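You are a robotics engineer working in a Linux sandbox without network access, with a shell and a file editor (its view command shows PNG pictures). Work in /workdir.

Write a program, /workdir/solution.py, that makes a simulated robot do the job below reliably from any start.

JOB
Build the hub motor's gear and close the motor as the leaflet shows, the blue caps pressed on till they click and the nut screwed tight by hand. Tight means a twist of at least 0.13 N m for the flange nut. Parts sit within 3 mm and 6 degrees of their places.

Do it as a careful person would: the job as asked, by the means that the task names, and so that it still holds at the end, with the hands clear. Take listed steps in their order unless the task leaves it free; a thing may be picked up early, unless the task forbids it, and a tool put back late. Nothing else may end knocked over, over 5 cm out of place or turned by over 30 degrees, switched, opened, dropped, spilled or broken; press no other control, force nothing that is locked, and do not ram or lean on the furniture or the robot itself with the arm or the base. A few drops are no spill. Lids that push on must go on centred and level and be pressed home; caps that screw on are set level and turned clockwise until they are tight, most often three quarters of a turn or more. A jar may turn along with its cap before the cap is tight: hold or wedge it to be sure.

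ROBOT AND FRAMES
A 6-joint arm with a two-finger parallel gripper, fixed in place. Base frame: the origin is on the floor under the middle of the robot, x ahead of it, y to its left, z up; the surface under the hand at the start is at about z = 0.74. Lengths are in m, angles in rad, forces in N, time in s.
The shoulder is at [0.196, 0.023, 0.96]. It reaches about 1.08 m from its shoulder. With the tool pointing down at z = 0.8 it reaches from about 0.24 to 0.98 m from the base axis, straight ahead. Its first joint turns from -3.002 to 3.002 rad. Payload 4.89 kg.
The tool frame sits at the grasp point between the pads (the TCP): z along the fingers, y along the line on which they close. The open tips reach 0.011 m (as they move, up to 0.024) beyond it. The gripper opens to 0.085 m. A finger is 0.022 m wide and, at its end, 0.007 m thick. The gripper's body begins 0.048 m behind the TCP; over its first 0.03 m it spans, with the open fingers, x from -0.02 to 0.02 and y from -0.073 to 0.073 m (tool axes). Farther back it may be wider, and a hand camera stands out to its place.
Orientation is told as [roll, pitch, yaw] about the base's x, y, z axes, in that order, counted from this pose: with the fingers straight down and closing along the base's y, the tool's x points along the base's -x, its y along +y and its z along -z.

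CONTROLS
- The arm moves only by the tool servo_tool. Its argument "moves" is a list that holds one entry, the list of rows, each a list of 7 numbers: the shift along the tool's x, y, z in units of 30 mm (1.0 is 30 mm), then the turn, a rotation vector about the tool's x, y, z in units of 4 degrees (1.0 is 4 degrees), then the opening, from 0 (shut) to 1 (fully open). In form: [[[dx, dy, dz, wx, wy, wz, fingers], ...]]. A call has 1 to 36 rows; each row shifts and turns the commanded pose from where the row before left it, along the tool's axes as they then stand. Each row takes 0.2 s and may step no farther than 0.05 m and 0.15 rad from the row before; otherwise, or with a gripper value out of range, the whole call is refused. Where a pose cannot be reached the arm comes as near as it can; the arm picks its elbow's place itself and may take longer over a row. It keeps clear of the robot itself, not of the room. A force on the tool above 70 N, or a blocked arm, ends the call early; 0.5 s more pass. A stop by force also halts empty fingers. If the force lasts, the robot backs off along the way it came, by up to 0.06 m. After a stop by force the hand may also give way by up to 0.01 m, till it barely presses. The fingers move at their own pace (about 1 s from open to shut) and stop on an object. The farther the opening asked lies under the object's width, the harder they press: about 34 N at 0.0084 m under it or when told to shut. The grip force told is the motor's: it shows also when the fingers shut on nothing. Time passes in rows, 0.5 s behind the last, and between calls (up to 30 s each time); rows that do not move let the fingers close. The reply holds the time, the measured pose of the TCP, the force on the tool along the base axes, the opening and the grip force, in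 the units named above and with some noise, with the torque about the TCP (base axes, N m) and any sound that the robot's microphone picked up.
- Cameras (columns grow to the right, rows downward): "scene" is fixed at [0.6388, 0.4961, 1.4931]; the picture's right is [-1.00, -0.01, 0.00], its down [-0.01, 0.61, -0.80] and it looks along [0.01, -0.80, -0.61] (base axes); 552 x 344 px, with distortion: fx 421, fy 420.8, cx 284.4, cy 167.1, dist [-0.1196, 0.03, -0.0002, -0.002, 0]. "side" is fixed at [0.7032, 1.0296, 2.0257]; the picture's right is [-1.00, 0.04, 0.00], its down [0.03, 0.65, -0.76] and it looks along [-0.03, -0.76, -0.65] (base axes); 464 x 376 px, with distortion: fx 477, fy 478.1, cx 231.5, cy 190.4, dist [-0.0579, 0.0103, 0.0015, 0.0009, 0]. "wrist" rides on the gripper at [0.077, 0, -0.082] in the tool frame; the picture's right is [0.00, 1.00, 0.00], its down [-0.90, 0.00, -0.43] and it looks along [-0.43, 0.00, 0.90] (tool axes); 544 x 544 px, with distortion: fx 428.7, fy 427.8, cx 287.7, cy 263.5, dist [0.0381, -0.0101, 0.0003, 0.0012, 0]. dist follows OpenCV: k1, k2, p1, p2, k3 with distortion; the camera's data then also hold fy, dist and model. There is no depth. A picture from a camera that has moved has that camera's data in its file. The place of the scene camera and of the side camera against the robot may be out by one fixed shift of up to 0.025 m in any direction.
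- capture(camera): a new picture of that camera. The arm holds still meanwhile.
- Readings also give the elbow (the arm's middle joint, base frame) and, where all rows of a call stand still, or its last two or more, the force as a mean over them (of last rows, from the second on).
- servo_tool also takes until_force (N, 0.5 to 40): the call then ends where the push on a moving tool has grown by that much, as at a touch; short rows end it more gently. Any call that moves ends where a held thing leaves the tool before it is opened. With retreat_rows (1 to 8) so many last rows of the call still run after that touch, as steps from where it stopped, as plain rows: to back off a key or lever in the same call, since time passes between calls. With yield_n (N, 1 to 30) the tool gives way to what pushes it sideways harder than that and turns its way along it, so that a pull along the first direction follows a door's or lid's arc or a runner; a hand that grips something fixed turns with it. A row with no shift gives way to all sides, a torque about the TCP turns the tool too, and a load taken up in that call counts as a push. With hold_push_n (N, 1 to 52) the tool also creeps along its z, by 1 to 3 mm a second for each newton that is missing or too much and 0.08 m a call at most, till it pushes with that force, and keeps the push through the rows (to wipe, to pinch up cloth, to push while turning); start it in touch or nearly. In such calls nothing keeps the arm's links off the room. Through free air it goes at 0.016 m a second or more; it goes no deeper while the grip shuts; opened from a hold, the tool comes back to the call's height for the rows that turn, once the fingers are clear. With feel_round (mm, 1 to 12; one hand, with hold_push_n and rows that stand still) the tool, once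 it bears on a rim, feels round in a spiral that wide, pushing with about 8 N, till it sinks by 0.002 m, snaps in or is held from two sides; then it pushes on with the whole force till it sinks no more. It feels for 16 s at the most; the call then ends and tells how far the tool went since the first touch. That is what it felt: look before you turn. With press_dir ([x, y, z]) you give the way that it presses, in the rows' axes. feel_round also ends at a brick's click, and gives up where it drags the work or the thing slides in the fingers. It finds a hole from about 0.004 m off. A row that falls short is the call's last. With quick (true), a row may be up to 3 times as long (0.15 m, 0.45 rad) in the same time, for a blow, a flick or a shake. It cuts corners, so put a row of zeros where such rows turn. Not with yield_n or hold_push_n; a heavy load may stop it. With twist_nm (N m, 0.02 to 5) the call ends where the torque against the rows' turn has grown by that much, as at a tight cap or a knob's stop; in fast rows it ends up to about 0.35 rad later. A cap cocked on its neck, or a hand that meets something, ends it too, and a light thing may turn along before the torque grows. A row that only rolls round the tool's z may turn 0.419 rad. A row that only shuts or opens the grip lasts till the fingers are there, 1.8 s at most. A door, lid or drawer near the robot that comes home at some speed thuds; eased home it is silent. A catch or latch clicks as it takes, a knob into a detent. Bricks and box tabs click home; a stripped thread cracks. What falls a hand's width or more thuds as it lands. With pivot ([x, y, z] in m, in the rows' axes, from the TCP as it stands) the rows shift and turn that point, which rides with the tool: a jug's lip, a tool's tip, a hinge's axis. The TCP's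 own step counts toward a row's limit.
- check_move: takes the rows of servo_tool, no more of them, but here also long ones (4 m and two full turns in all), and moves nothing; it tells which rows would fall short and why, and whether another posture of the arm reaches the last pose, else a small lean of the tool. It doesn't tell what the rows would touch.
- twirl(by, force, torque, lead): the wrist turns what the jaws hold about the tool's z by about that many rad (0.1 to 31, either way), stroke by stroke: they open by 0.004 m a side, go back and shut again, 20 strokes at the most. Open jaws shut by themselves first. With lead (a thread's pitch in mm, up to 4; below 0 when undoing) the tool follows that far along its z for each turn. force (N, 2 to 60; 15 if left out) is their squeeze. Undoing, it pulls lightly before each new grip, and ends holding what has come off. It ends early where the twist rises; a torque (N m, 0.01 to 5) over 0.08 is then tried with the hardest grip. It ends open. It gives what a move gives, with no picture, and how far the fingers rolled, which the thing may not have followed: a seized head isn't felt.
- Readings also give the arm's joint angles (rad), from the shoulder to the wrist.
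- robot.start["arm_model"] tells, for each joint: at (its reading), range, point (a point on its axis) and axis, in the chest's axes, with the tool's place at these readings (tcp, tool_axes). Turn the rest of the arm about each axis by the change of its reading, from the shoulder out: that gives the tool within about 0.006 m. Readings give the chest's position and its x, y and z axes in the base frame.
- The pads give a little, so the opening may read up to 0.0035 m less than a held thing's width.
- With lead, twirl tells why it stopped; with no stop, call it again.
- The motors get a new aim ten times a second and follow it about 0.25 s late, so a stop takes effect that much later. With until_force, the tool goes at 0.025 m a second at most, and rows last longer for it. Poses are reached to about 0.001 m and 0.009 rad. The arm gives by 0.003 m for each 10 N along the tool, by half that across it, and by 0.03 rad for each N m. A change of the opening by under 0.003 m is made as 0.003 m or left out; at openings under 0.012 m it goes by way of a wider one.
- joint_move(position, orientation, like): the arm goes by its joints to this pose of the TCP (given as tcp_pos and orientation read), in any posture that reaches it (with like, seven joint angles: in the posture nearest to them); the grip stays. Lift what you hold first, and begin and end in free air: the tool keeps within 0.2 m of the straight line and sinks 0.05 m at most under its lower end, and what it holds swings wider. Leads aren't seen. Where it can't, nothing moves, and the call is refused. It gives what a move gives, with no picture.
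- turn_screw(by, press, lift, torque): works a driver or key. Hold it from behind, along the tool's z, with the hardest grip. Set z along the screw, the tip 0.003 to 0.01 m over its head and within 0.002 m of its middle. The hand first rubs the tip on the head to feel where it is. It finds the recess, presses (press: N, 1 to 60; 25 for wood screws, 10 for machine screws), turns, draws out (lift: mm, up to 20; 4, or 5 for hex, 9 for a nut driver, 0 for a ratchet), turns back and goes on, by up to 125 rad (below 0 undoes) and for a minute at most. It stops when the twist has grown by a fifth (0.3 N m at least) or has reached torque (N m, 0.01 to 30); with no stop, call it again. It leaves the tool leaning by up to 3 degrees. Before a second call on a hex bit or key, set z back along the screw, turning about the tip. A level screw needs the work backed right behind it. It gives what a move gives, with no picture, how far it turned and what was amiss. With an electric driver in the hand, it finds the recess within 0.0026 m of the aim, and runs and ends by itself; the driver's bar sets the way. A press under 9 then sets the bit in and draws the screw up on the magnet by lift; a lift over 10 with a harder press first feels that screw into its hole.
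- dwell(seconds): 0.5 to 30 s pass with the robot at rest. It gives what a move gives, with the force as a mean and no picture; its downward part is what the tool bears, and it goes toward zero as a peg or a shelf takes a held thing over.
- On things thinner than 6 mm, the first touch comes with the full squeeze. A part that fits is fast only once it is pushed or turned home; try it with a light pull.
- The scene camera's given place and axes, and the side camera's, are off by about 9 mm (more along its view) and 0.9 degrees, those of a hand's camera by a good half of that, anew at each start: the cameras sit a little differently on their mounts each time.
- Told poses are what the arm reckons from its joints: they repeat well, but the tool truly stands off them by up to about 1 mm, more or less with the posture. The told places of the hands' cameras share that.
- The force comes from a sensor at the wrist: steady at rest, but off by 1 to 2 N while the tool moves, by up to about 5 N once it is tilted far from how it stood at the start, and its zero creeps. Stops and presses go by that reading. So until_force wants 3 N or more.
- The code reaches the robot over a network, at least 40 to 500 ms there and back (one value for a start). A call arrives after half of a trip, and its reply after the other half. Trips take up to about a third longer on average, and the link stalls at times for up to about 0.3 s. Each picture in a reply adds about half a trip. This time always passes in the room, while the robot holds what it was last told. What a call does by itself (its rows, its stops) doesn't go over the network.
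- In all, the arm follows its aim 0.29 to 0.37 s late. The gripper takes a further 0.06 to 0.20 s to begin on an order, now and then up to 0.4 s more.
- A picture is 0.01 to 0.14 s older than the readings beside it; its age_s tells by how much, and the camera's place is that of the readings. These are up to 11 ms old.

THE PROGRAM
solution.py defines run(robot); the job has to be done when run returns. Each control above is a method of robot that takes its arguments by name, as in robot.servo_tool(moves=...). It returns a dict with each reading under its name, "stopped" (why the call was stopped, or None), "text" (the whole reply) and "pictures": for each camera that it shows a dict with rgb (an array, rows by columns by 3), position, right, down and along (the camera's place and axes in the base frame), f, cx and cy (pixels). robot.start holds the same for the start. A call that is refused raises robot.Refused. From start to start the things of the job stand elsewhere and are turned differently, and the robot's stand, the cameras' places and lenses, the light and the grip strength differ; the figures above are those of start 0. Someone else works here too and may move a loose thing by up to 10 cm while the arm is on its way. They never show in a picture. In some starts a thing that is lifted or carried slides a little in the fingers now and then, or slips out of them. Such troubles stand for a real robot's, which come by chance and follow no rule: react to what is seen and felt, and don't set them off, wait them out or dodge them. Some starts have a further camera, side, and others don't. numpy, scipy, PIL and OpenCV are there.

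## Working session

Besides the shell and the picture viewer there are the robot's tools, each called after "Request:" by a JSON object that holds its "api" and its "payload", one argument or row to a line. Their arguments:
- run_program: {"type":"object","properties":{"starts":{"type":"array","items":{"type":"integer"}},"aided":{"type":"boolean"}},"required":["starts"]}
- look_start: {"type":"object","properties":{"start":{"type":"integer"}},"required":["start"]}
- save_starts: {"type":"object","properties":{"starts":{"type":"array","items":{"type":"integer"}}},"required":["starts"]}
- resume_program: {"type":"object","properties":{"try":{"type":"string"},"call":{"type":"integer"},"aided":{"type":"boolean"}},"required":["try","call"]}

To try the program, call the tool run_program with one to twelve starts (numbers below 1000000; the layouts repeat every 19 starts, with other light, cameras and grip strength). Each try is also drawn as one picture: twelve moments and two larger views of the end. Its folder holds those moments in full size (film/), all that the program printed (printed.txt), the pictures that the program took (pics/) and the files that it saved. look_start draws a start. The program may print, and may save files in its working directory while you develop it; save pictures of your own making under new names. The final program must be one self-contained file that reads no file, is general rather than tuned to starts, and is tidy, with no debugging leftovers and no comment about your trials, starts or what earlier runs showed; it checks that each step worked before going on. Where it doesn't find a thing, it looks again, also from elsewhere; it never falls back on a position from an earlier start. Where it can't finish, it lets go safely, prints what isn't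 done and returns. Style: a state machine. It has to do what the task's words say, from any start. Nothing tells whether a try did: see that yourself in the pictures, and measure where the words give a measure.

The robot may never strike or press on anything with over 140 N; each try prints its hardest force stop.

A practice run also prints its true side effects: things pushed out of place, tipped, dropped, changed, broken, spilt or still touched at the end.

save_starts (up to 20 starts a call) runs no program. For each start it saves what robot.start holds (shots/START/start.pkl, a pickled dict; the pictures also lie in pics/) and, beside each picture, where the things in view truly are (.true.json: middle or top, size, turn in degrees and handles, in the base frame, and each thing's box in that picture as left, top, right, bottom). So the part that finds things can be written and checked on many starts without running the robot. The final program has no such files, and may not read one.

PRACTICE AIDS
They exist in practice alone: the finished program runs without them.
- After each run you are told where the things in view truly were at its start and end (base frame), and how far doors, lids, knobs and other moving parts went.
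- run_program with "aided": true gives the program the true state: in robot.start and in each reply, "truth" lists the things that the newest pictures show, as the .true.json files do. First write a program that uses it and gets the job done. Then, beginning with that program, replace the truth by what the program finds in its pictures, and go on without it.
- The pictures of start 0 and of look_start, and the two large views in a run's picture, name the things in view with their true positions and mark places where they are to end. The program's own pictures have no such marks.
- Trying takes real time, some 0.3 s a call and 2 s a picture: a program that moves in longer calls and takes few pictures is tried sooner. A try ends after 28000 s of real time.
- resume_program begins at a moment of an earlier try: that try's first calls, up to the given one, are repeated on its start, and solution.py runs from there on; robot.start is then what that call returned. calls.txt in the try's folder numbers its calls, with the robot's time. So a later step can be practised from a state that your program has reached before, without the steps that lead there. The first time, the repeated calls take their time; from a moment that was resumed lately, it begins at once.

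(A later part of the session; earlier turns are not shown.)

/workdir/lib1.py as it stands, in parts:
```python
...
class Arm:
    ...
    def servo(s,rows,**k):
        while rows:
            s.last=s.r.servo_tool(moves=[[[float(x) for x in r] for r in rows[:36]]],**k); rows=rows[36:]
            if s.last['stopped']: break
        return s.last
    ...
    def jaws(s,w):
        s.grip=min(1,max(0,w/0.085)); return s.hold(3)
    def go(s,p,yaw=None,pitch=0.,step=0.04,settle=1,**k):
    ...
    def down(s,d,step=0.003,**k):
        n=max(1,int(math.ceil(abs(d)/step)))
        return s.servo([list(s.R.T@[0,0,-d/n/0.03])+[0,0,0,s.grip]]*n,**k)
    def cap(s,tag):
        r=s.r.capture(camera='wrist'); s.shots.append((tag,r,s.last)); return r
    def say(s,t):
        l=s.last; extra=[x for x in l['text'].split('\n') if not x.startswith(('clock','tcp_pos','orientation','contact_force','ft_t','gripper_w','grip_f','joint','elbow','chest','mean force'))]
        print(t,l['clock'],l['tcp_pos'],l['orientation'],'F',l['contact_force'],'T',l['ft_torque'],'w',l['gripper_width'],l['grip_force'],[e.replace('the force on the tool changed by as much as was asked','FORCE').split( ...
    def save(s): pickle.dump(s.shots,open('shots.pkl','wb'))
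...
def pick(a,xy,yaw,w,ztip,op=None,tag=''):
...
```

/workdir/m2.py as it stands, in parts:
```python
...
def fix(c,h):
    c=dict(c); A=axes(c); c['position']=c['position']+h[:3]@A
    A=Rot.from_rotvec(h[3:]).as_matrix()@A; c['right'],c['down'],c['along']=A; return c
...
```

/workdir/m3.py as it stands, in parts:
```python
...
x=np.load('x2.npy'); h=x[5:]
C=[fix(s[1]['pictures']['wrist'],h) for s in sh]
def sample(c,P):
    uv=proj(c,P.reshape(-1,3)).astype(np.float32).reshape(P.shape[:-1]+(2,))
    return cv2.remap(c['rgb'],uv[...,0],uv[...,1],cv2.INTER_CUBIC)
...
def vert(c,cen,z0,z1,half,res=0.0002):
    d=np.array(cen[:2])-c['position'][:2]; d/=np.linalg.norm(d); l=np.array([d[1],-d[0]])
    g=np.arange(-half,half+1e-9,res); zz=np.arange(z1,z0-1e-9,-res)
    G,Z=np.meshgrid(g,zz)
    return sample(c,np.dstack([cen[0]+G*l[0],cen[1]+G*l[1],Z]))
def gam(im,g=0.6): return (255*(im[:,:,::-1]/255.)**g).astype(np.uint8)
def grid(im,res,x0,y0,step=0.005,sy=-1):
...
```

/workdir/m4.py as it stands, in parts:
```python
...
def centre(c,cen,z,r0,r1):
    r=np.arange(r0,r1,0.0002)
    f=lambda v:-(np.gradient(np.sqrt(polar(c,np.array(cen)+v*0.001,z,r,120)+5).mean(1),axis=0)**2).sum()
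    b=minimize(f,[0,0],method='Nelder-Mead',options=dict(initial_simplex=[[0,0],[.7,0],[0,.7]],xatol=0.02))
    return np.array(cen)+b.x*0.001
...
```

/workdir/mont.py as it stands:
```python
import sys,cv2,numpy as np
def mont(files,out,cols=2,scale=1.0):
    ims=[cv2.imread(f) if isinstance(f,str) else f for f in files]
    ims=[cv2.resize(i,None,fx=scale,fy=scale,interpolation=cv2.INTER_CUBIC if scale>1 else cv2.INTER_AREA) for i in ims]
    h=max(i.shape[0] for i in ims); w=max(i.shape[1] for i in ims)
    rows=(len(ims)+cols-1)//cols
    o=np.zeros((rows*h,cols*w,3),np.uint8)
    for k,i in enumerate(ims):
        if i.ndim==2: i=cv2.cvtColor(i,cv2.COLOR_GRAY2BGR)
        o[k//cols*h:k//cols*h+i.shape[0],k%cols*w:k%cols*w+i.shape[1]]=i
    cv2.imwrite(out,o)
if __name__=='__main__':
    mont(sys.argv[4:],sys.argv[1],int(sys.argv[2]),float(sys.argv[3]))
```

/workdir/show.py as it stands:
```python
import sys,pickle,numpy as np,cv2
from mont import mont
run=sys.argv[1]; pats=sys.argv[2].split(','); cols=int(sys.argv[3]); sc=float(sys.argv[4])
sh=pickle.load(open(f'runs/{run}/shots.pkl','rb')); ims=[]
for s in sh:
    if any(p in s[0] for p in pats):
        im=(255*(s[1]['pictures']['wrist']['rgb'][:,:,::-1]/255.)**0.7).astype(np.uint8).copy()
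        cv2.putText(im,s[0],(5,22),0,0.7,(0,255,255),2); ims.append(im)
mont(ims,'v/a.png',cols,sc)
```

```bash
cd /workdir; head -10 runs/008_start0/printed.txt | cut -c1-220; python3 show.py 008_start0 ring,cov,sp_l,sp_d,nut_o,nut_g 4 0.66; grep -n . runs/008_start0/calls.txt | tail -24 | cut -d: -f2 | tr '\n' ';'
```

```text
at part 369.2 [0.4803, -0.4097, 0.7671] [-0.009, -0.002, -1.311] F [0.1, 0.1, 1.0] T [0.0, 0.0, 0.02] w 0.026 0.1 []
gripped 371.2 [0.4803, -0.4097, 0.767] [-0.007, -0.002, -1.311] F [0.1, -0.1, 1.1] T [-0.06, 0.0, -0.02] w 0.0092 34.0 []
lifted 373.2 [0.48, -0.4095, 0.8093] [0.002, 0.002, -1.31] F [-0.2, -0.3, -1.9] T [0.01, 0.1, 0.0] w 0.0092 34.2 []
above 381.8 [0.6736, -0.3822, 0.8578] [-0.003, -0.005, -0.265] F [0.1, 0.1, -0.9] T [-0.16, 0.03, 0.01] w 0.0092 33.9 []
entry 0.8530 384.2 [0.6732, -0.3832, 0.8494] [-0.002, -0.004, -0.265] F [-0.5, -0.6, -1.2] T [-0.17, -0.01, 0.03] w 0.0092 34.6 ['stopped in row 6: FORCE']
feel 393.5 [0.6711, -0.3827, 0.8426] [0.055, 0.01, -0.323] F [0.1, -0.4, -0.3] T [-0.09, 0.04, 0.0] w 0.0092 34.2 ['the tool went since the first touch: [-0.0021, 0.0014, -0.0047]', 'stopped in row 5: it sank and bears a
seat 0.8410 395.0 [0.671, -0.3829, 0.8424] [0.054, 0.01, -0.323] F [0.0, 0.0, -1.3] T [-0.15, 0.04, 0.02] w 0.0092 33.7 ['stopped in row 2: FORCE']
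open 397.0 [0.6707, -0.3846, 0.8433] [0.058, 0.009, -0.323] F [-1.6, -2.9, 1.0] T [0.07, -0.11, 0.01] w 0.0184 0.1 []
[([0.688, -0.334, 0.822], [0.815, 0.828], 0, -49.0)]
at part 410.7 [0.4534, -0.586, 0.7933] [0.0, 0.0, -0.782] F [0.2, 0.1, 1.3] T [-0.01, 0.03, 0.02] w 0.0557 0.1 []
284 456.9 s capture;285 459.1 s servo_tool;286 461.9 s servo_tool;287 462.1 s capture;288 464.1 s servo_tool;289 465.8 s servo_tool;290 466.1 s capture;291 467.7 s servo_tool;292 469.0 s servo_tool;293 470.9 s servo_tool;294 472.8 s servo_tool;295 473.0 s capture;296 474.4 s servo_tool;297 476.0 s servo_tool;298 477.9 s servo_tool;299 478.1 s capture;300 479.4 s servo_tool;301 479.6 s capture;302 481.7 s servo_tool;303 483.6 s servo_tool;304 484.9 s servo_tool;305 485.1 s capture;306 488.3 s servo_tool;307 488.6 s capture;
```

View /workdir/v/a.png

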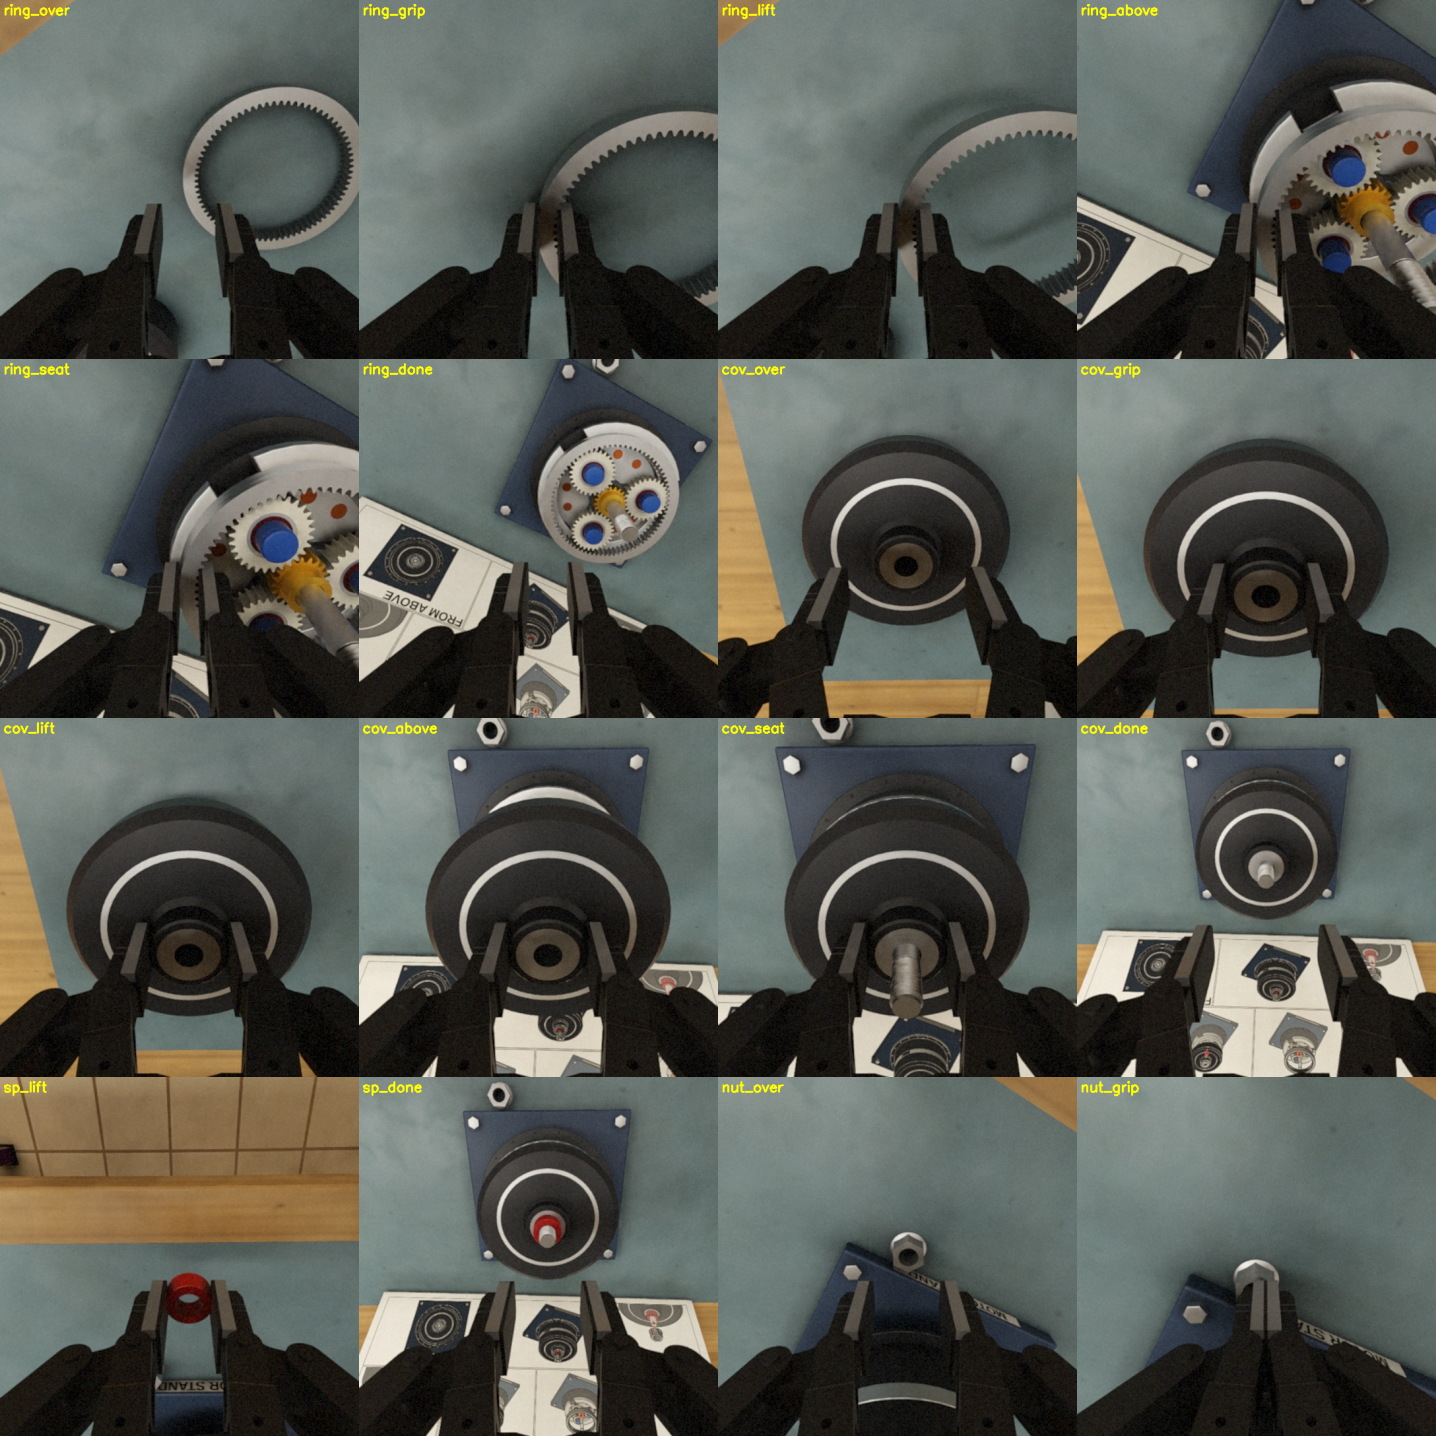

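```bash
cd /workdir; cat lib1.py > solution.py; cat >> solution.py <<'EOF'
def tr(r,n): print([(t['centre'],t['foot_top_z'],t['tilt'],t['yaw']) for t in r['truth'] if t['name']==n])
def run(robot):
    a=Arm(robot); yaw=NOTCH; M=np.array([0.6865,-0.3324])
    z=pick(a,[0.5836,-0.2961],np.radians(-50),0.019,0.7435,op=0.032,tag='nut')
    a.go([*M,0.95],yaw); a.go([*M,z-0.74+0.894],yaw); a.cap('nut_above'); a.say('above')
    a.down(0.012,step=0.001,until_force=4); a.say('touch %.4f'%(z-0.74+0.889)); r=a.cap('nut_seat'); tr(r,'flange nut')
    for i in range(3):
        a.last=robot.twirl(by=6.28,force=20,torque=0.2,lead=1.5); a.say('twirl'); print(a.last['joint angles']); r=a.cap('nut_tw'); tr(r,'flange nut')
    print(a.last['text'])
    a.save()
EOF
```

```text
(no output)
```

Request:
{"api": "resume_program", "payload": {
  "try": "008_start0",
  "call": 289,
  "aided": true
}}

```text
start 0: the program ran to its end; ended at 579 s after 23 calls; force stops 0; side effects: none; picture: runs/009_start0/film.png
truly, at the start (base frame, m): planet carrier middle [0.828, -0.262, 0.754], turned -133.0 degrees; sun gear middle [0.778, -0.194, 0.751], turned -133.0 degrees; planet gear middle [0.918, -0.157, 0.746], turned -8.0 degrees; planet gear middle [0.837, -0.106, 0.746], turned 93.0 degrees; planet gear middle [0.979, -0.183, 0.746], turned -134.0 degrees; ring gear middle [0.53, -0.396, 0.746], turned -105.0 degrees; motor cover middle [0.453, -0.585, 0.763], turned 96.0 degrees; axle spacer middle [0.536, -0.203, 0.746], turned -176.0 degrees; pin cap middle [0.74, -0.049, 0.745], turned 153.0 degrees; pin cap middle [0.625, -0.114, 0.745], turned -104.0 degrees; pin cap middle [0.756, -0.147, 0.745], turned 61.0 degrees; flange nut middle [0.583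, -0.296, 0.747], turned -107.0 degrees
truly, at the end (base frame, m): planet carrier middle [0.692, -0.338, 0.82], turned -135.0 degrees; sun gear middle [0.687, -0.332, 0.826], turned -103.0 degrees; planet gear middle [0.694, -0.303, 0.821], turned -83.0 degrees; planet gear middle [0.708, -0.353, 0.821], turned 76.0 degrees; planet gear middle [0.658, -0.34, 0.821], turned -86.0 degrees; ring gear middle [0.687, -0.333, 0.822], turned -49.0 degrees; motor cover middle [0.687, -0.332, 0.838], turned 96.0 degrees; axle spacer middle [0.686, -0.332, 0.866], turned -176.0 degrees; flange nut middle [0.686, -0.332, 0.885], turned -100.0 degrees; hub motor leaflet middle [0.843, -0.514, 0.873], turned -137.0 degrees
at part 475.8 [0.5836, -0.2959, 0.7675] [0.0, -0.002, -0.88] F [-0.2, 0.4, 1.4] T [-0.04, -0.04, 0.02] w 0.0315 0.1 []
gripped 477.7 [0.5837, -0.2959, 0.7677] [0.0, -0.002, -0.88] F [0.1, 0.5, 1.7] T [-0.09, -0.02, 0.02] w 0.0221 34.0 []
lifted 479.7 [0.5833, -0.2959, 0.8097] [0.0, 0.0, -0.871] F [0.0, 0.2, 0.2] T [-0.01, -0.02, 0.0] w 0.0221 34.2 []
above 485.0 [0.6864, -0.3323, 0.9221] [-0.002, 0.0, -0.782] F [-0.3, 0.4, 0.8] T [-0.05, -0.05, 0.01] w 0.0221 33.5 []
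touch 0.9169 488.8 [0.6865, -0.3322, 0.9107] [-0.003, 0.0, -0.782] F [-0.1, 0.5, 1.4] T [-0.07, 0.0, 0.03] w 0.0221 33.8 ['stopped in row 12: FORCE']
[([0.686, -0.332, 0.89], [0.883, 0.897], 0, -101.0)]
twirl 518.7 [0.6856, -0.3318, 0.9091] [0.0, 0.005, -0.789] F [0.3, 0.2, 0.7] T [-0.02, 0.03, 0.01] w 0.0329 0.1 ['fingers rolled: 6.283', 'strokes: 4']
[-0.679, 0.597, 0.0, 1.395, 1.988, 1.569, 0.11]
[([0.686, -0.332, 0.888], [0.881, 0.895], 0, -101.0)]
twirl 548.9 [0.6861, -0.3323, 0.9075] [0.004, 0.009, -0.788] F [-0.1, 0.5, 1.0] T [-0.06, -0.01, 0.01] w 0.0329 0.1 ['fingers rolled: 6.283', 'strokes: 4']
[-0.679, 0.6, 0.0, 1.391, 1.983, 1.567, 0.108]
[([0.686, -0.332, 0.886], [0.879, 0.893], 0, -100.0)]
twirl 578.8 [0.6862, -0.3325, 0.9064] [0.0, 0.016, -0.787] F [-0.2, 0.0, 0.6] T [0.01, -0.04, 0.0] w 0.0329 0.0 ['fingers rolled: 6.283', 'strokes: 4']
[-0.679, 0.606, 0.0, 1.384, 1.972, 1.569, 0.108]
[([0.686, -0.332, 0.885], [0.878, 0.892], 0, -100.0)]
clock: 578.8
tcp_pos: [0.6862, -0.3325, 0.9064]
orientation: [0.0, 0.016, -0.787]
contact_force: [-0.2, 0.0, 0.6]
mean force: [-0.4, 0.03, 0.74]
ft_torque: [0.01, -0.04, 0.0]
gripper_width: 0.0329
grip_force: 0.0
joint angles: [-0.679, 0.606, 0.0, 1.384, 1.972, 1.569, 0.108]
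elbow: [0.253, -0.1459, 1.3091]
chest position: [0.0001, -0.0001, 0.9602]
chest axes: [[1.0, 0.0, 0.0], [0.0, 1.0, 0.0], [0.0, 0.0, 1.0]]
fingers rolled: 6.283
strokes: 4
```

```bash
cd /workdir; tail -2 runs/009_start0/calls.txt; cat lib1.py > solution.py; cat >> solution.py <<'EOF'
def tr(r,n): print([(t['centre'],t['foot_top_z'],t['tilt'],t['yaw']) for t in r['truth'] if t['name']==n])
def run(robot):
    a=Arm(robot); M=np.array([0.6865,-0.3324]); a.grip=0.033/0.085
    for i in range(2):
        a.last=robot.twirl(by=31,force=20,torque=0.2,lead=1.75); a.say('twirl'); print(a.last['joint angles']); r=a.cap('nut_tw'); tr(r,'flange nut')
    a.go(a.p,a.yaw)
    a.jaws(0); a.say('grip'); 
    for i in range(4):
        a.servo([[0,0,0,0,0,0.5,0]]*3+[[0,0,0,0,0,0,0]]*3); a.say('twist');r=a.cap('nut_tw'); tr(r,'flange nut')
    a.jaws(0.04); a.go([*M,0.98]); a.cap('nut_end')
    a.save()
EOF
```

```text
311 578.8 s twirl
312 579.0 s capture
```

Request:
{"api": "resume_program", "payload": {
  "try": "009_start0",
  "call": 311,
  "aided": true
}}

```text
start 0: the program ran to its end; ended at 684 s after 17 calls; force stops 0; side effects: none; picture: runs/010_start0/film.png
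truly, at the start (base frame, m): planet carrier middle [0.828, -0.262, 0.754], turned -133.0 degrees; sun gear middle [0.778, -0.194, 0.751], turned -133.0 degrees; planet gear middle [0.918, -0.157, 0.746], turned -8.0 degrees; planet gear middle [0.837, -0.106, 0.746], turned 93.0 degrees; planet gear middle [0.979, -0.183, 0.746], turned -134.0 degrees; ring gear middle [0.53, -0.396, 0.746], turned -105.0 degrees; motor cover middle [0.453, -0.585, 0.763], turned 96.0 degrees; axle spacer middle [0.536, -0.203, 0.746], turned -176.0 degrees; pin cap middle [0.74, -0.049, 0.745], turned 153.0 degrees; pin cap middle [0.625, -0.114, 0.745], turned -104.0 degrees; pin cap middle [0.756, -0.147, 0.745], turned 61.0 degrees; flange nut middle [0.583, -0.296, 0.747], turned -107.0 degrees
truly, at the end (base frame, m): motor cover middle [0.687, -0.332, 0.838], turned 96.0 degrees; axle spacer middle [0.686, -0.332, 0.866], turned -177.0 degrees; flange nut middle [0.686, -0.332, 0.879], turned -105.0 degrees; hub motor leaflet middle [0.843, -0.514, 0.873], turned -137.0 degrees
twirl 644.0 [0.6861, -0.3324, 0.9025] [-0.017, -0.014, 2.88] F [0.0, -0.3, 1.2] T [0.05, -0.02, 0.01] w 0.0336 0.0 ['fingers rolled: 18.326', 'strokes: 7']
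[-0.682, 0.611, 0.0, 1.386, 1.976, 1.56, 2.723]
[([0.686, -0.332, 0.88], [0.873, 0.887], 0, -65.0)]
twirl 667.2 [0.6865, -0.3324, 0.9028] [0.012, 0.014, -0.195] F [-0.1, -0.1, 1.1] T [0.03, -0.03, 0.01] w 0.0324 0.1 ['fingers rolled: 0.663', 'strokes: 2', 'stopped: the twist at the wrist rose to the torque asked for']
[-0.679, 0.611, 0.0, 1.386, 1.979, 1.567, -0.483]
[([0.686, -0.332, 0.879], [0.872, 0.886], 0, -102.0)]
grip 670.8 [0.6862, -0.332, 0.9028] [-0.003, 0.002, -0.198] F [-0.9, 1.3, 0.6] T [-0.1, -0.11, -0.07] w 0.0191 33.5 []
twist 672.9 [0.6864, -0.3321, 0.9028] [-0.003, 0.002, -0.285] F [-0.2, -0.5, 0.4] T [0.21, -0.2, 0.35] w 0.0196 33.3 []
[([0.686, -0.332, 0.879], [0.872, 0.886], 0, -103.0)]
twist 675.4 [0.6864, -0.3321, 0.9027] [-0.004, 0.002, -0.389] F [-0.7, -0.5, 1.5] T [0.17, -0.15, 0.26] w 0.0205 33.7 []
[([0.686, -0.332, 0.879], [0.872, 0.886], 0, -104.0)]
twist 677.8 [0.6864, -0.3322, 0.9027] [-0.002, 0.002, -0.496] F [0.0, -0.1, 0.5] T [0.13, -0.19, 0.29] w 0.0212 33.8 []
[([0.686, -0.332, 0.879], [0.872, 0.886], 0, -104.0)]
twist 680.2 [0.6864, -0.3322, 0.9026] [-0.002, 0.002, -0.6] F [-0.6, 0.4, 0.7] T [-0.23, 0.0, 0.23] w 0.0216 34.1 []
[([0.686, -0.332, 0.879], [0.872, 0.886], 0, -105.0)]
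```

```bash
cd /workdir; cat > m5.py <<'EOF'
from m3 import *
m=x[:2]
def orthor(c,cen,z,half,res,yaw):
    g=np.arange(-half,half+1e-9,res); A,B=np.meshgrid(g,-g)
    f=np.array([np.cos(yaw),np.sin(yaw)]); l=np.array([f[1],-f[0]])
    return sample(c,np.dstack([cen[0]+A*l[0]+B*f[0],cen[1]+A*l[1]+B*f[1],np.full_like(A,z)]))
a=grid(gam(orthor(C[1],m,0.753,0.125,0.0005,np.radians(-45))),0.0005,-0.125,0.125,0.01)
b=grid(gam(vert(C[2],m+0.078*np.array([-1,1])*.7071,0.70,0.95,0.125,0.0005)),0.0005,-0.125,0.95,0.01)
im=cv2.imread('runs/010_start0/film/11_684s.png')
import glob
f=sorted(glob.glob('runs/010_start0/film/*')); print(f[-3:])
im=cv2.imread(f[5]); print(im.shape)
mont([a,b,cv2.resize(im,None,fx=500/im.shape[0],fy=500/im.shape[0])],'v/a.png',3)
# leaflet corners from two views of the first run
s4=pickle.load(open('runs/004_start0/shots.pkl','rb')); D=[fix(s[1]['pictures']['wrist'],h) for s in s4]
def tri(obs):
    A=np.zeros((3,3));b=np.zeros(3)
    for c,uv in obs:
        r=ray(c,uv)[0]; r/=np.linalg.norm(r); P=np.eye(3)-np.outer(r,r); A+=P; b+=P@c['position']
    p=np.linalg.solve(A,b); d=p[:2]-m; return np.round([d@[.7071,-.7071],d@[.7071,.7071],p[2]],4)
print(tri([(D[0],np.array([713,189])/1.6),(D[1],np.array([1461-870,68])/1.6),(D[2],np.array([858,931-870])/1.6)]))
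print(tri([(D[0],np.array([98,267])/1.6),(D[3],np.array([1028-870,1066-870])/1.6)]))
print(tri([(D[0],np.array([762,470])/1.6),(D[1],np.array([1497-870,507])/1.6)]))
print(tri([(D[0],np.array([417,643])/1.6),(D[2],np.array([385,1680-870])/1.6),(D[3],np.array([1560-870,1690-870])/1.6)]))
EOF
python3 m5.py
```

```text
['runs/010_start0/film/09_678s.png', 'runs/010_start0/film/10_678s.png', 'runs/010_start0/film/11_684s.png']
(400, 640, 3)
[0.1548 0.1983 0.7419]
[ 0.1351 -0.2225  0.7446]
[0.2214 0.1819 0.9225]
[ 0.2866 -0.0214  0.9758]
```

View /workdir/v/a.png

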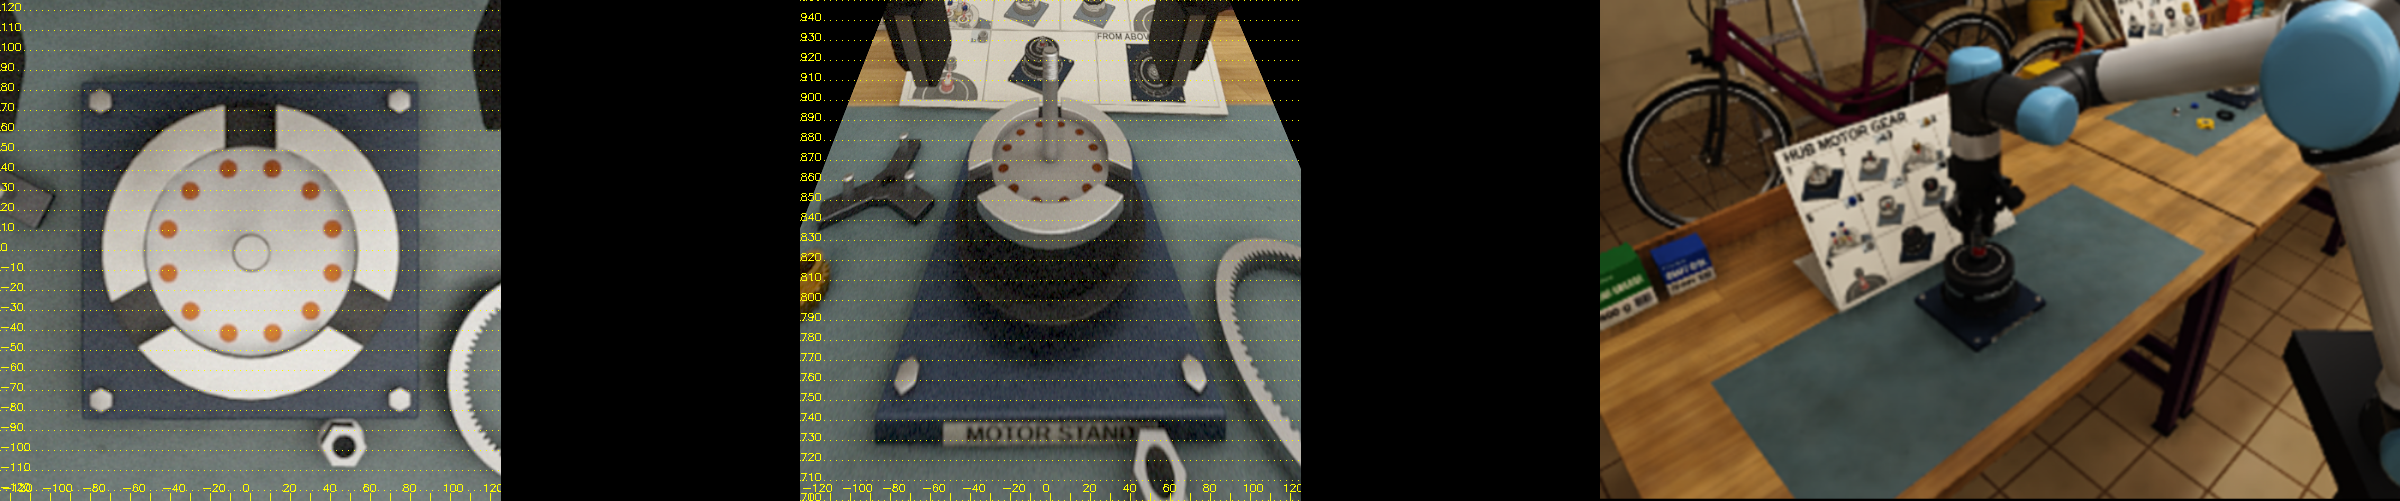

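```bash
mkdir -p /workdir/src; cd /workdir; cat > src/a_base.py <<'EOF'
"""Builds the hub motor's planetary gear and closes the motor.

The order is the leaflet's: carrier, sun, three planets, three caps, ring, cover,
spacer, nut. The hand camera is calibrated on the motor's twelve winding dots.
Lengths are in metres, angles in radians, heights count from the bench top.
"""
import math
from dataclasses import dataclass, field

import cv2
import numpy as np
from scipy import ndimage, optimize
from scipy.spatial.transform import Rotation

TAU = 2 * math.pi

# The robot.
NOMINAL_BENCH = 0.74
FULL_OPENING = 0.085
FINGERS_DOWN = np.diag([-1.0, 1.0, -1.0])
FIRST_AXIS = np.array([0.06, 0.0])
SHOULDER_HEIGHT = 0.96
ARM_LENGTH = 0.80
WRIST_TO_TCP = 0.242
CAMERA_IN_TOOL = np.array([0.077, 0.0, -0.082])
CAMERA_LEAN = math.radians(25.5)

# The motor on its stand.
PLATE_HALF = 0.085
PLATE_TOP = 0.016
BOLT_RADIUS = 0.1054
HOUSING_RADIUS = 0.077
FLOOR = 0.0658
DOT_CIRCLE = 0.036
DOT_RADIUS = 0.0037
RIM_TOP = 0.0748
RIM_RADIUS = 0.052
AXLE_TOP = 0.149
PIN_CIRCLE = 0.030
PIN_TOP = 0.0948


def unit(angle):
    return np.array([math.cos(angle), math.sin(angle)])


def wrap(angle, period=TAU):
    return (angle + period / 2) % period - period / 2


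def bearing(vector):
    return math.atan2(vector[1], vector[0])


def at_height(xy, z):
    return np.array([xy[0], xy[1], z], float)


def attitude(yaw, pitch=0.0, roll=0.0):
    """The tool's axes in the base frame; a negative pitch points the fingers ahead."""
    return Rotation.from_euler("xyz", [roll, pitch, yaw]).as_matrix() @ FINGERS_DOWN


def tip_length(opening):
    """How far the fingertips reach beyond the TCP."""
    return float(np.interp(opening, [0, 0.012, 0.021, 0.038, 0.059, 0.085],
                           [0.0242, 0.0246, 0.0244, 0.023, 0.0193, 0.011]))


def reachable(position, yaw, pitch=0.0):
    axes = attitude(yaw, pitch)
    wrist = position - WRIST_TO_TCP * axes[:, 2]
    out = math.sqrt(max(np.sum((wrist[:2] - FIRST_AXIS) ** 2) - 0.133 ** 2, 0.0)) - 0.1
    turn = wrap(yaw - bearing(position[:2] - FIRST_AXIS))
    return out > 0.1 and math.hypot(out, wrist[2] - SHOULDER_HEIGHT) < ARM_LENGTH and abs(turn) < 2.3


# ---------------------------------------------------------------- pictures

class View:
    """A picture with its camera; `mount` corrects the told place and axes of the camera."""

    def __init__(self, picture, mount=(0.0,) * 6):
        self.picture = picture
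        self.rgb = picture["rgb"]
        told = np.array([picture[key] for key in ("right", "down", "along")], float)
        self.origin = np.array(picture["position"], float) + np.array(mount[:3]) @ told
        self.axes = Rotation.from_rotvec(mount[3:]).as_matrix() @ told
        self.focal = np.array([picture["f"], picture.get("fy", picture["f"])], float)
        self.middle = np.array([picture["cx"], picture["cy"]], float)
        self.lens = np.array(picture.get("dist", np.zeros(5)), float)
        self.clear = np.ones(self.rgb.shape[:2], np.uint8)

    def project(self, points):
        local = (np.asarray(points, float) - self.origin) @ self.axes.T
        depth = np.maximum(local[..., 2], 1e-3)
        x, y = np.clip(local[..., 0] / depth, -1.3, 1.3), np.clip(local[..., 1] / depth, -1.3, 1.3)
        k1, k2, p1, p2, k3 = self.lens
        r2 = x * x + y * y
        gain = 1 + r2 * (k1 + r2 * (k2 + r2 * k3))
        bent = np.stack([x * gain + 2 * p1 * x * y + p2 * (r2 + 2 * x * x),
                         y * gain + 2 * p2 * x * y + p1 * (r2 + 2 * y * y)], -1)
        return bent * self.focal + self.middle

    def rays(self, pixels):
        flat = (np.asarray(pixels, float).reshape(-1, 1, 2) - self.middle) / self.focal
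        flat = cv2.undistortPoints(flat, np.eye(3), self.lens).reshape(-1, 2)
        return np.c_[flat, np.ones(len(flat))] @ self.axes

    def on_plane(self, pixels, z):
        rays = self.rays(pixels)
        return (self.origin + rays * ((z - self.origin[2]) / rays[:, 2:]))[:, :2]

    def sample(self, points):
        """Colours at a 2-d array of points, and which of the points are in plain view."""
        pixels = self.project(points).astype(np.float32)
        colours = cv2.remap(self.rgb.astype(np.float32), pixels, None, cv2.INTER_LINEAR,
                            borderMode=cv2.BORDER_REPLICATE)
        return colours, cv2.remap(self.clear, pixels, None, cv2.INTER_NEAREST) > 0

    def plan(self, centre, z, half, cell):
        """The level plane at height z, seen from above: colours, seen cells and their places."""
        steps = np.arange(-round(half / cell), round(half / cell) + 1) * cell
        x, y = np.meshgrid(centre[0] + steps, centre[1] + steps)
        points = np.dstack([x, y, np.full_like(x, z)])
        return (*self.sample(points), points[..., :2])

    def around(self, centre, z, radii, count=180):
        """Colours on level circles, one row for each radius, and the angles of the columns."""
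        angles = np.arange(count) * TAU / count
        a, r = np.meshgrid(angles, radii)
        points = np.dstack([centre[0] + r * np.cos(a), centre[1] + r * np.sin(a), np.full_like(a, z)])
        return (*self.sample(points), angles)


def chroma(colours):
    """Colours without their brightness; the darkest ones fade to neutral."""
    return (colours + 6) / (colours.sum(-1, keepdims=True) + 18)


def redness(colours):
    c = chroma(colours)
    return c[..., 0] - c[..., 2]


def correlate(image, kernel):
    return cv2.filter2D(image.astype(np.float32), -1, kernel.astype(np.float32),
                        borderType=cv2.BORDER_CONSTANT)


def polar_cells(half, cell):
    steps = np.arange(-round(half / cell), round(half / cell) + 1) * cell
    x, y = np.meshgrid(steps, steps)
    return np.hypot(x, y), np.arctan2(y, x)


def harmonic(values, angles, order):
    """Phase of the peaks, and strength, of a pattern that repeats `order` times in a turn."""
    wave = np.mean((values - values.mean()) * np.exp(1j * order * angles))
    return np.angle(wave) / order, abs(wave)


def find_mat(view, bench):
    """Middle of the nearest blue-grey work mat, and the direction across it away from the robot."""
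    colours, seen, places = view.plan((0.6, 0.0), bench, 1.0, 0.005)
    c = chroma(cv2.GaussianBlur(colours, (0, 0), 1.0))
    cool = c[..., 1] - c[..., 0]
    near = seen & (np.linalg.norm(places, axis=-1) < 1.2)
    if not near.any():
        return None
    mask = near & (cool > np.median(cool[near]) + 0.09) & (abs(c[..., 1] - c[..., 2]) < 0.09)
    mask = cv2.morphologyEx(mask.astype(np.uint8), cv2.MORPH_OPEN, np.ones((5, 5), np.uint8))
    mask = cv2.morphologyEx(mask, cv2.MORPH_CLOSE, np.ones((13, 13), np.uint8))
    labels, count = ndimage.label(mask)
    if not count:
        return None
    cells = places[labels == 1 + np.argmax(np.bincount(labels.ravel())[1:])]
    if len(cells) * 0.005 ** 2 < 0.05:
        return None
    middle, (a, b), degrees = cv2.minAreaRect(cells.astype(np.float32))
    across = math.radians(degrees) + (math.pi / 2 if a > b else 0.0)
    return np.array(middle), bearing(middle) + wrap(across - bearing(middle), math.pi)


def find_dot_circle(view, near, bench, half):
    """Middle and turn of the circle of twelve orange dots on the motor's floor."""
    cell = 0.001
    colours, seen, places = view.plan(near, bench + FLOOR, half, cell)
    radius, angle = polar_cells(0.045, cell)
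    band = np.exp(-0.5 * ((radius - DOT_CIRCLE) / 0.0025) ** 2)
    band /= band.sum()
    red = redness(colours) * seen
    wave = correlate(red, band * np.cos(12 * angle)) + 1j * correlate(red, band * np.sin(12 * angle))
    best = np.unravel_index(np.argmax(abs(wave)), wave.shape)
    return (places[best], np.angle(wave[best]) / 12) if abs(wave[best]) > 0.03 else None


def dot_places(centre, z, turn):
    angles = turn + np.arange(12) * TAU / 12
    return np.c_[centre[0] + DOT_CIRCLE * np.cos(angles), centre[1] + DOT_CIRCLE * np.sin(angles),
                 np.full(12, z)]


def measure_dots(view, centre, z, turn):
    """Numbers and pixels of the dots that show whole."""
    numbers, pixels = [], []
    cell = 0.00025
    for number, place in enumerate(dot_places(centre, z, turn)):
        colours, seen, places = view.plan(place, z, 0.0075, cell)
        red = cv2.GaussianBlur(redness(colours), (0, 0), 1.5)
        low, high = np.percentile(red, [30, 93])
        labels, count = ndimage.label(red > (low + high) / 2)
        if not seen.all() or high - low < 0.1 or not count:
            continue
        cells = places[labels == 1 + np.argmax(np.bincount(labels.ravel())[1:])]
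        spread = 2 * np.sqrt(np.linalg.eigvalsh(np.cov(cells.T))) / DOT_RADIUS
        if 0.8 < spread[0] and spread[1] < 1.25 and spread[0] > 0.88 * spread[1]:
            numbers.append(number)
            pixels.append(view.project(at_height(cells.mean(0), z)))
    return np.array(numbers, int), np.array(pixels).reshape(-1, 2)


def calibrate(pictures, centre, bench, turn):
    """Fits the motor's place and the camera's mount; gives (x, y, z, turn), mount and misfit."""
    sightings = []
    for picture in pictures:
        view = View(picture)
        circle = find_dot_circle(view, centre, bench, 0.08)
        if circle:
            numbers, pixels = measure_dots(view, circle[0], bench + FLOOR,
                                           turn + wrap(circle[1] - turn, TAU / 12))
            if len(numbers) >= 5:
                sightings.append((picture, numbers, pixels))
    if len(sightings) < 6:
        return None

    def misfit(x):
        dots = dot_places(x[:2], x[2], x[3])
        errors = [(View(picture, x[4:]).project(dots[numbers]) - pixels).ravel()
                  for picture, numbers, pixels in sightings]
        return np.concatenate(errors + [x[4:7] / 0.02, x[7:] / 0.03])

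    fit = optimize.least_squares(misfit, np.r_[centre, bench + FLOOR, turn, np.zeros(6)],
                                 loss="soft_l1", f_scale=0.4, x_scale=0.01)
    return fit.x[:4], fit.x[4:], float(np.sqrt(np.mean(fit.fun ** 2)))


def find_notches(view, centre, bench):
    """Direction of one of the rim's three notches, and of one side of the stand's plate."""
    colours, _, angles = view.around(centre, bench + RIM_TOP, np.linspace(0.048, 0.056, 5), 720)
    light = colours.sum(-1).mean(0)
    dark = light < (np.percentile(light, 8) + np.percentile(light, 35)) / 2
    notch, _ = harmonic(dark.astype(float), angles, 3)
    colours, _, angles = view.around(centre, bench + PLATE_TOP, [BOLT_RADIUS], 720)
    light = colours.sum(-1)[0]
    sides = notch + np.arange(3) * TAU / 3
    bolts = [np.median(np.interp(side + TAU / 8 + np.arange(4) * TAU / 4, angles, light, period=TAU))
             for side in sides]
    return notch, sides[int(np.argmax(bolts))]
EOF
cat > src/c_arm.py <<'EOF'


# ---------------------------------------------------------------- the arm

class Arm:
    """Straight moves in the base frame, on top of servo_tool."""

    def __init__(self, robot):
        self.robot = robot
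        self.reading = robot.start
        self.asked_opening = min(robot.start["gripper_width"], FULL_OPENING)

    @property
    def position(self):
        return np.array(self.reading["tcp_pos"], float)

    @property
    def axes(self):
        roll, pitch, yaw = self.reading["orientation"]
        return attitude(yaw, pitch, roll)

    @property
    def yaw(self):
        """The tool's yaw, unwrapped as the wrist joint has it."""
        joints = self.reading["joint angles"]
        rough = joints[0] - joints[6]
        return rough + wrap(self.reading["orientation"][2] - rough)

    @property
    def pitch(self):
        return self.reading["orientation"][1]

    @property
    def opening(self):
        return self.reading["gripper_width"]

    def row(self, shift=(0, 0, 0), turn=(0, 0, 0)):
        return [float(v) for v in (*np.divide(shift, 0.03), *np.divide(turn, math.radians(4)),
                                   self.asked_opening / FULL_OPENING)]

    def send(self, rows, **options):
        """Runs the rows; true if nothing stopped them."""
        for first in range(0, len(rows), 36):
            self.reading = self.robot.servo_tool(moves=[rows[first:first + 36]], **options)
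            if self.reading["stopped"]:
                return False
        return True

    def rest(self, count=2, **options):
        return self.send([self.row()] * count, **options)

    def set_opening(self, opening):
        self.asked_opening = float(np.clip(opening, 0.0, FULL_OPENING))
        return self.rest(3)

    def move(self, position, yaw=None, pitch=None, step=0.035, **options):
        """A straight line that starts and ends gently."""
        start, shift = self.position, np.asarray(position, float) - self.position
        first = np.array([self.yaw, self.pitch, self.reading["orientation"][0]])
        last = np.array([self.yaw if yaw is None else yaw, self.pitch if pitch is None else pitch, 0.0])
        count = max(np.linalg.norm(shift) / step, np.linalg.norm(last - first) / 0.125)
        pace = np.ones(max(1, math.ceil(count)))
        if len(pace) > 2:
            pace = np.r_[0.4, pace, 0.4]
        rows, axes = [], self.axes
        for share, done in zip(pace / pace.sum(), np.cumsum(pace) / pace.sum()):
            following = attitude(*(first + (last - first) * done))
            rows.append(self.row(axes.T @ shift * share, Rotation.from_matrix(axes.T @ following).as_rotvec()))
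            axes = following
        return self.send(rows + [self.row()] * 2, **options)
EOF
cat > dev_collect.py <<'EOF'
import pickle
def look_pose(point, height, yaw=None):
    if yaw is None: yaw=bearing(point[:2]-FIRST_AXIS)
    for pitch in np.arange(0,-0.7,-0.05):
        axes=attitude(yaw,pitch)
        cam=at_height(point[:2]-unit(yaw)*height*math.tan(math.radians(15)-pitch),point[2]+height)
        p=cam-axes@CAMERA_IN_TOOL
        if reachable(p,yaw,pitch): break
    return p,yaw,pitch
def run(robot):
    arm=Arm(robot); shots=[]; bench=0.74
    def cap(tag):
        r=robot.capture(camera='wrist'); shots.append((tag,r,arm.reading)); return r['pictures']['wrist']
    mid,across=find_mat(View(robot.start['pictures']['scene']),bench)
    arm.set_opening(0.085)
    arm.move(*look_pose(at_height(mid,bench),0.42,across))
    c,turn=find_dot_circle(View(cap('motor')),mid,bench,0.3)
    pics=[]
    for dy,pitch,d in [(0,0.44,0.28),(0,-0.4,0.28),(0.9,0,0.23),(1.75,0.0,0.27),(1.75,0.4,0.27),(0,0,0.22),(-0.9,0,0.27),(-1.75,0,0.23),(-1.75,0.4,0.27)]:
        yaw=across+dy; axes=attitude(yaw,pitch)
        al=axes@np.array([-math.sin(CAMERA_LEAN),0,math.cos(CAMERA_LEAN)])
        p=at_height(c,bench+FLOOR)-al*d-axes@CAMERA_IN_TOOL
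        arm.move(p,yaw,pitch); pics.append(cap('cal'))
    m,mount,err=calibrate(pics,c,bench,turn)
    print('mat',mid.round(3),round(math.degrees(across)),'motor',m.round(4),'mount',mount.round(4),round(err,2),np.degrees(find_notches(View(pics[0],mount),m[:2],m[2]-FLOOR)).round(1))
    arm.move(at_height(arm.position,1.08),across,0)
    for a,b in [(-.13,-.12),(-.38,-.12),(-.38,.12),(-.13,.12),(.13,.12),(.38,.12),(.38,-.12),(.13,-.12)]:
        pt=at_height(mid+a*unit(across+TAU/4)+b*unit(across),bench)
        arm.move(*look_pose(pt,0.42)); cap('survey')
    things={}
    for s in shots:
        for t in s[1]['truth']:
            if t['name']!='hub motor leaflet': things[(t['name'],tuple(np.round(t['centre'],2)))]=t
    arm.move(at_height(m[:2]-0.15*unit(across),1.08),across,0)
    for t in sorted(things.values(),key=lambda t:t['centre'][1]):
        arm.move(*look_pose(np.array(t['centre']),0.26)); cap('look '+t['name'])
    pickle.dump(dict(shots=shots,motor=m,mount=mount,mid=mid,across=across),open('shots.pkl','wb'))
EOF
cat src/a_base.py src/c_arm.py dev_collect.py > solution.py; cat > t1.py <<'EOF'
from solution import *
import json
for s in range(19):
    d=pickle.load(open(f'shots/{s}/start.pkl','rb')); out=[]
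    for c in ('scene','side'):
        r=find_mat(View(d['pictures'][c]),0.74); out.append(None if r is None else (r[0].round(3).tolist(),round(math.degrees(r[1]))))
    print(s,out)
sh=pickle.load(open('runs/005_start0/shots.pkl','rb'))
pics=[s[1]['pictures']['wrist'] for s in sh[:10]]
c,turn=find_dot_circle(View(pics[0]),(0.65,-0.3),0.74,0.3); print(c,turn)
m,mount,err=calibrate(pics,c,0.74,turn); print(m,mount,err,np.degrees(find_notches(View(pics[1],mount),m[:2],0.74)))
EOF
python3 t1.py
```

```text
0 [([0.809, -0.404], -45), ([0.688, -0.313], -45)]
1 [([0.588, -0.28], -46), ([0.561, -0.296], -45)]
2 [([0.525, -0.225], -45), ([0.54, -0.235], -45)]
3 [([0.645, -0.163], -44), ([0.671, -0.168], -45)]
4 [([0.721, -0.254], -45), ([0.727, -0.286], -45)]
5 [([0.582, -0.178], -46), ([0.585, -0.175], -46)]
6 [([0.562, -0.235], -45), ([-0.086, -0.766], -27)]
7 [([0.685, -0.271], -44), ([0.697, -0.282], -45)]
8 [([0.685, -0.223], -46), ([0.669, -0.216], -45)]
9 [([0.747, -0.265], -44), ([0.734, -0.241], -45)]
10 [([0.624, -0.28], -45), ([0.593, -0.289], -45)]
11 [([0.651, -0.266], -45), ([0.627, -0.278], -45)]
12 [([0.63, -0.298], -45), ([0.746, -0.426], -45)]
13 [([0.8, -0.345], -45), ([0.664, -0.232], -46)]
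14 [([0.568, -0.115], -46), ([0.556, -0.139], -45)]
15 [([0.546, -0.196], -45), ([0.517, -0.19], -44)]
16 [([0.68, -0.329], -44), ([0.671, -0.303], -44)]
17 [([0.663, -0.178], -45), ([0.697, -0.155], -44)]
18 [([0.555, -0.283], -45), ([0.552, -0.283], -45)]
[ 0.684 -0.332] 0.0023749925
[ 0.68693184 -0.33260534  0.80578806  0.00327036] [-4.72622959e-05  1.41854776e-03 -1.10326777e-02  2.91233189e-03
 -4.39622616e-03 -2.10849007e-03] 0.16405977850328735 [-44.75 -44.75]
```

```bash
cd /workdir; python3 - <<'EOF'
s=open('src/a_base.py').read()
s=s.replace("""    near = seen & (np.linalg.norm(places, axis=-1) < 1.2)
    if not near.any():
        return None
    mask = near & (cool > np.median(cool[near]) + 0.09) & (abs(c[..., 1] - c[..., 2]) < 0.09)
""","""    near = seen & (np.linalg.norm(places, axis=-1) < 1.2) & (places[..., 0] > 0.05)
    if not near.any():
        return None
    usual, coolest = np.percentile(cool[near], [40, 96])
    mask = near & (cool > usual + max(0.75 * (coolest - usual), 0.08)) & (abs(c[..., 1] - c[..., 2]) < 0.09)
""")
open('src/a_base.py','w').write(s)
EOF
cat src/a_base.py src/c_arm.py dev_collect.py > solution.py; python3 t1.py | head -19
```

```text
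0 [([0.695, -0.29], -45), ([0.689, -0.313], -45)]
1 [([0.588, -0.28], -46), ([0.563, -0.295], -45)]
2 [([0.525, -0.225], -45), ([0.54, -0.235], -45)]
3 [([0.644, -0.163], -44), ([0.671, -0.168], -45)]
4 [([0.722, -0.254], -44), ([0.728, -0.285], -45)]
5 [([0.582, -0.178], -46), ([0.585, -0.175], -46)]
6 [([0.56, -0.236], -46), ([0.597, -0.233], -45)]
7 [([0.685, -0.271], -44), ([0.697, -0.283], -45)]
8 [([0.679, -0.217], -46), ([0.67, -0.215], -45)]
9 [([0.745, -0.266], -44), ([0.735, -0.243], -45)]
10 [([0.624, -0.279], -44), ([0.593, -0.29], -45)]
11 [([0.651, -0.266], -45), ([0.628, -0.278], -45)]
12 [([0.626, -0.294], -45), ([0.624, -0.286], -45)]
13 [([0.677, -0.222], -45), ([0.664, -0.231], -46)]
14 [([0.567, -0.114], -46), ([0.56, -0.135], -45)]
15 [([0.548, -0.195], -45), ([0.518, -0.191], -44)]
16 [([0.679, -0.327], -44), ([0.674, -0.301], -44)]
17 [([0.663, -0.178], -45), ([0.696, -0.155], -44)]
18 [([0.555, -0.283], -45), ([0.553, -0.283], -45)]
```

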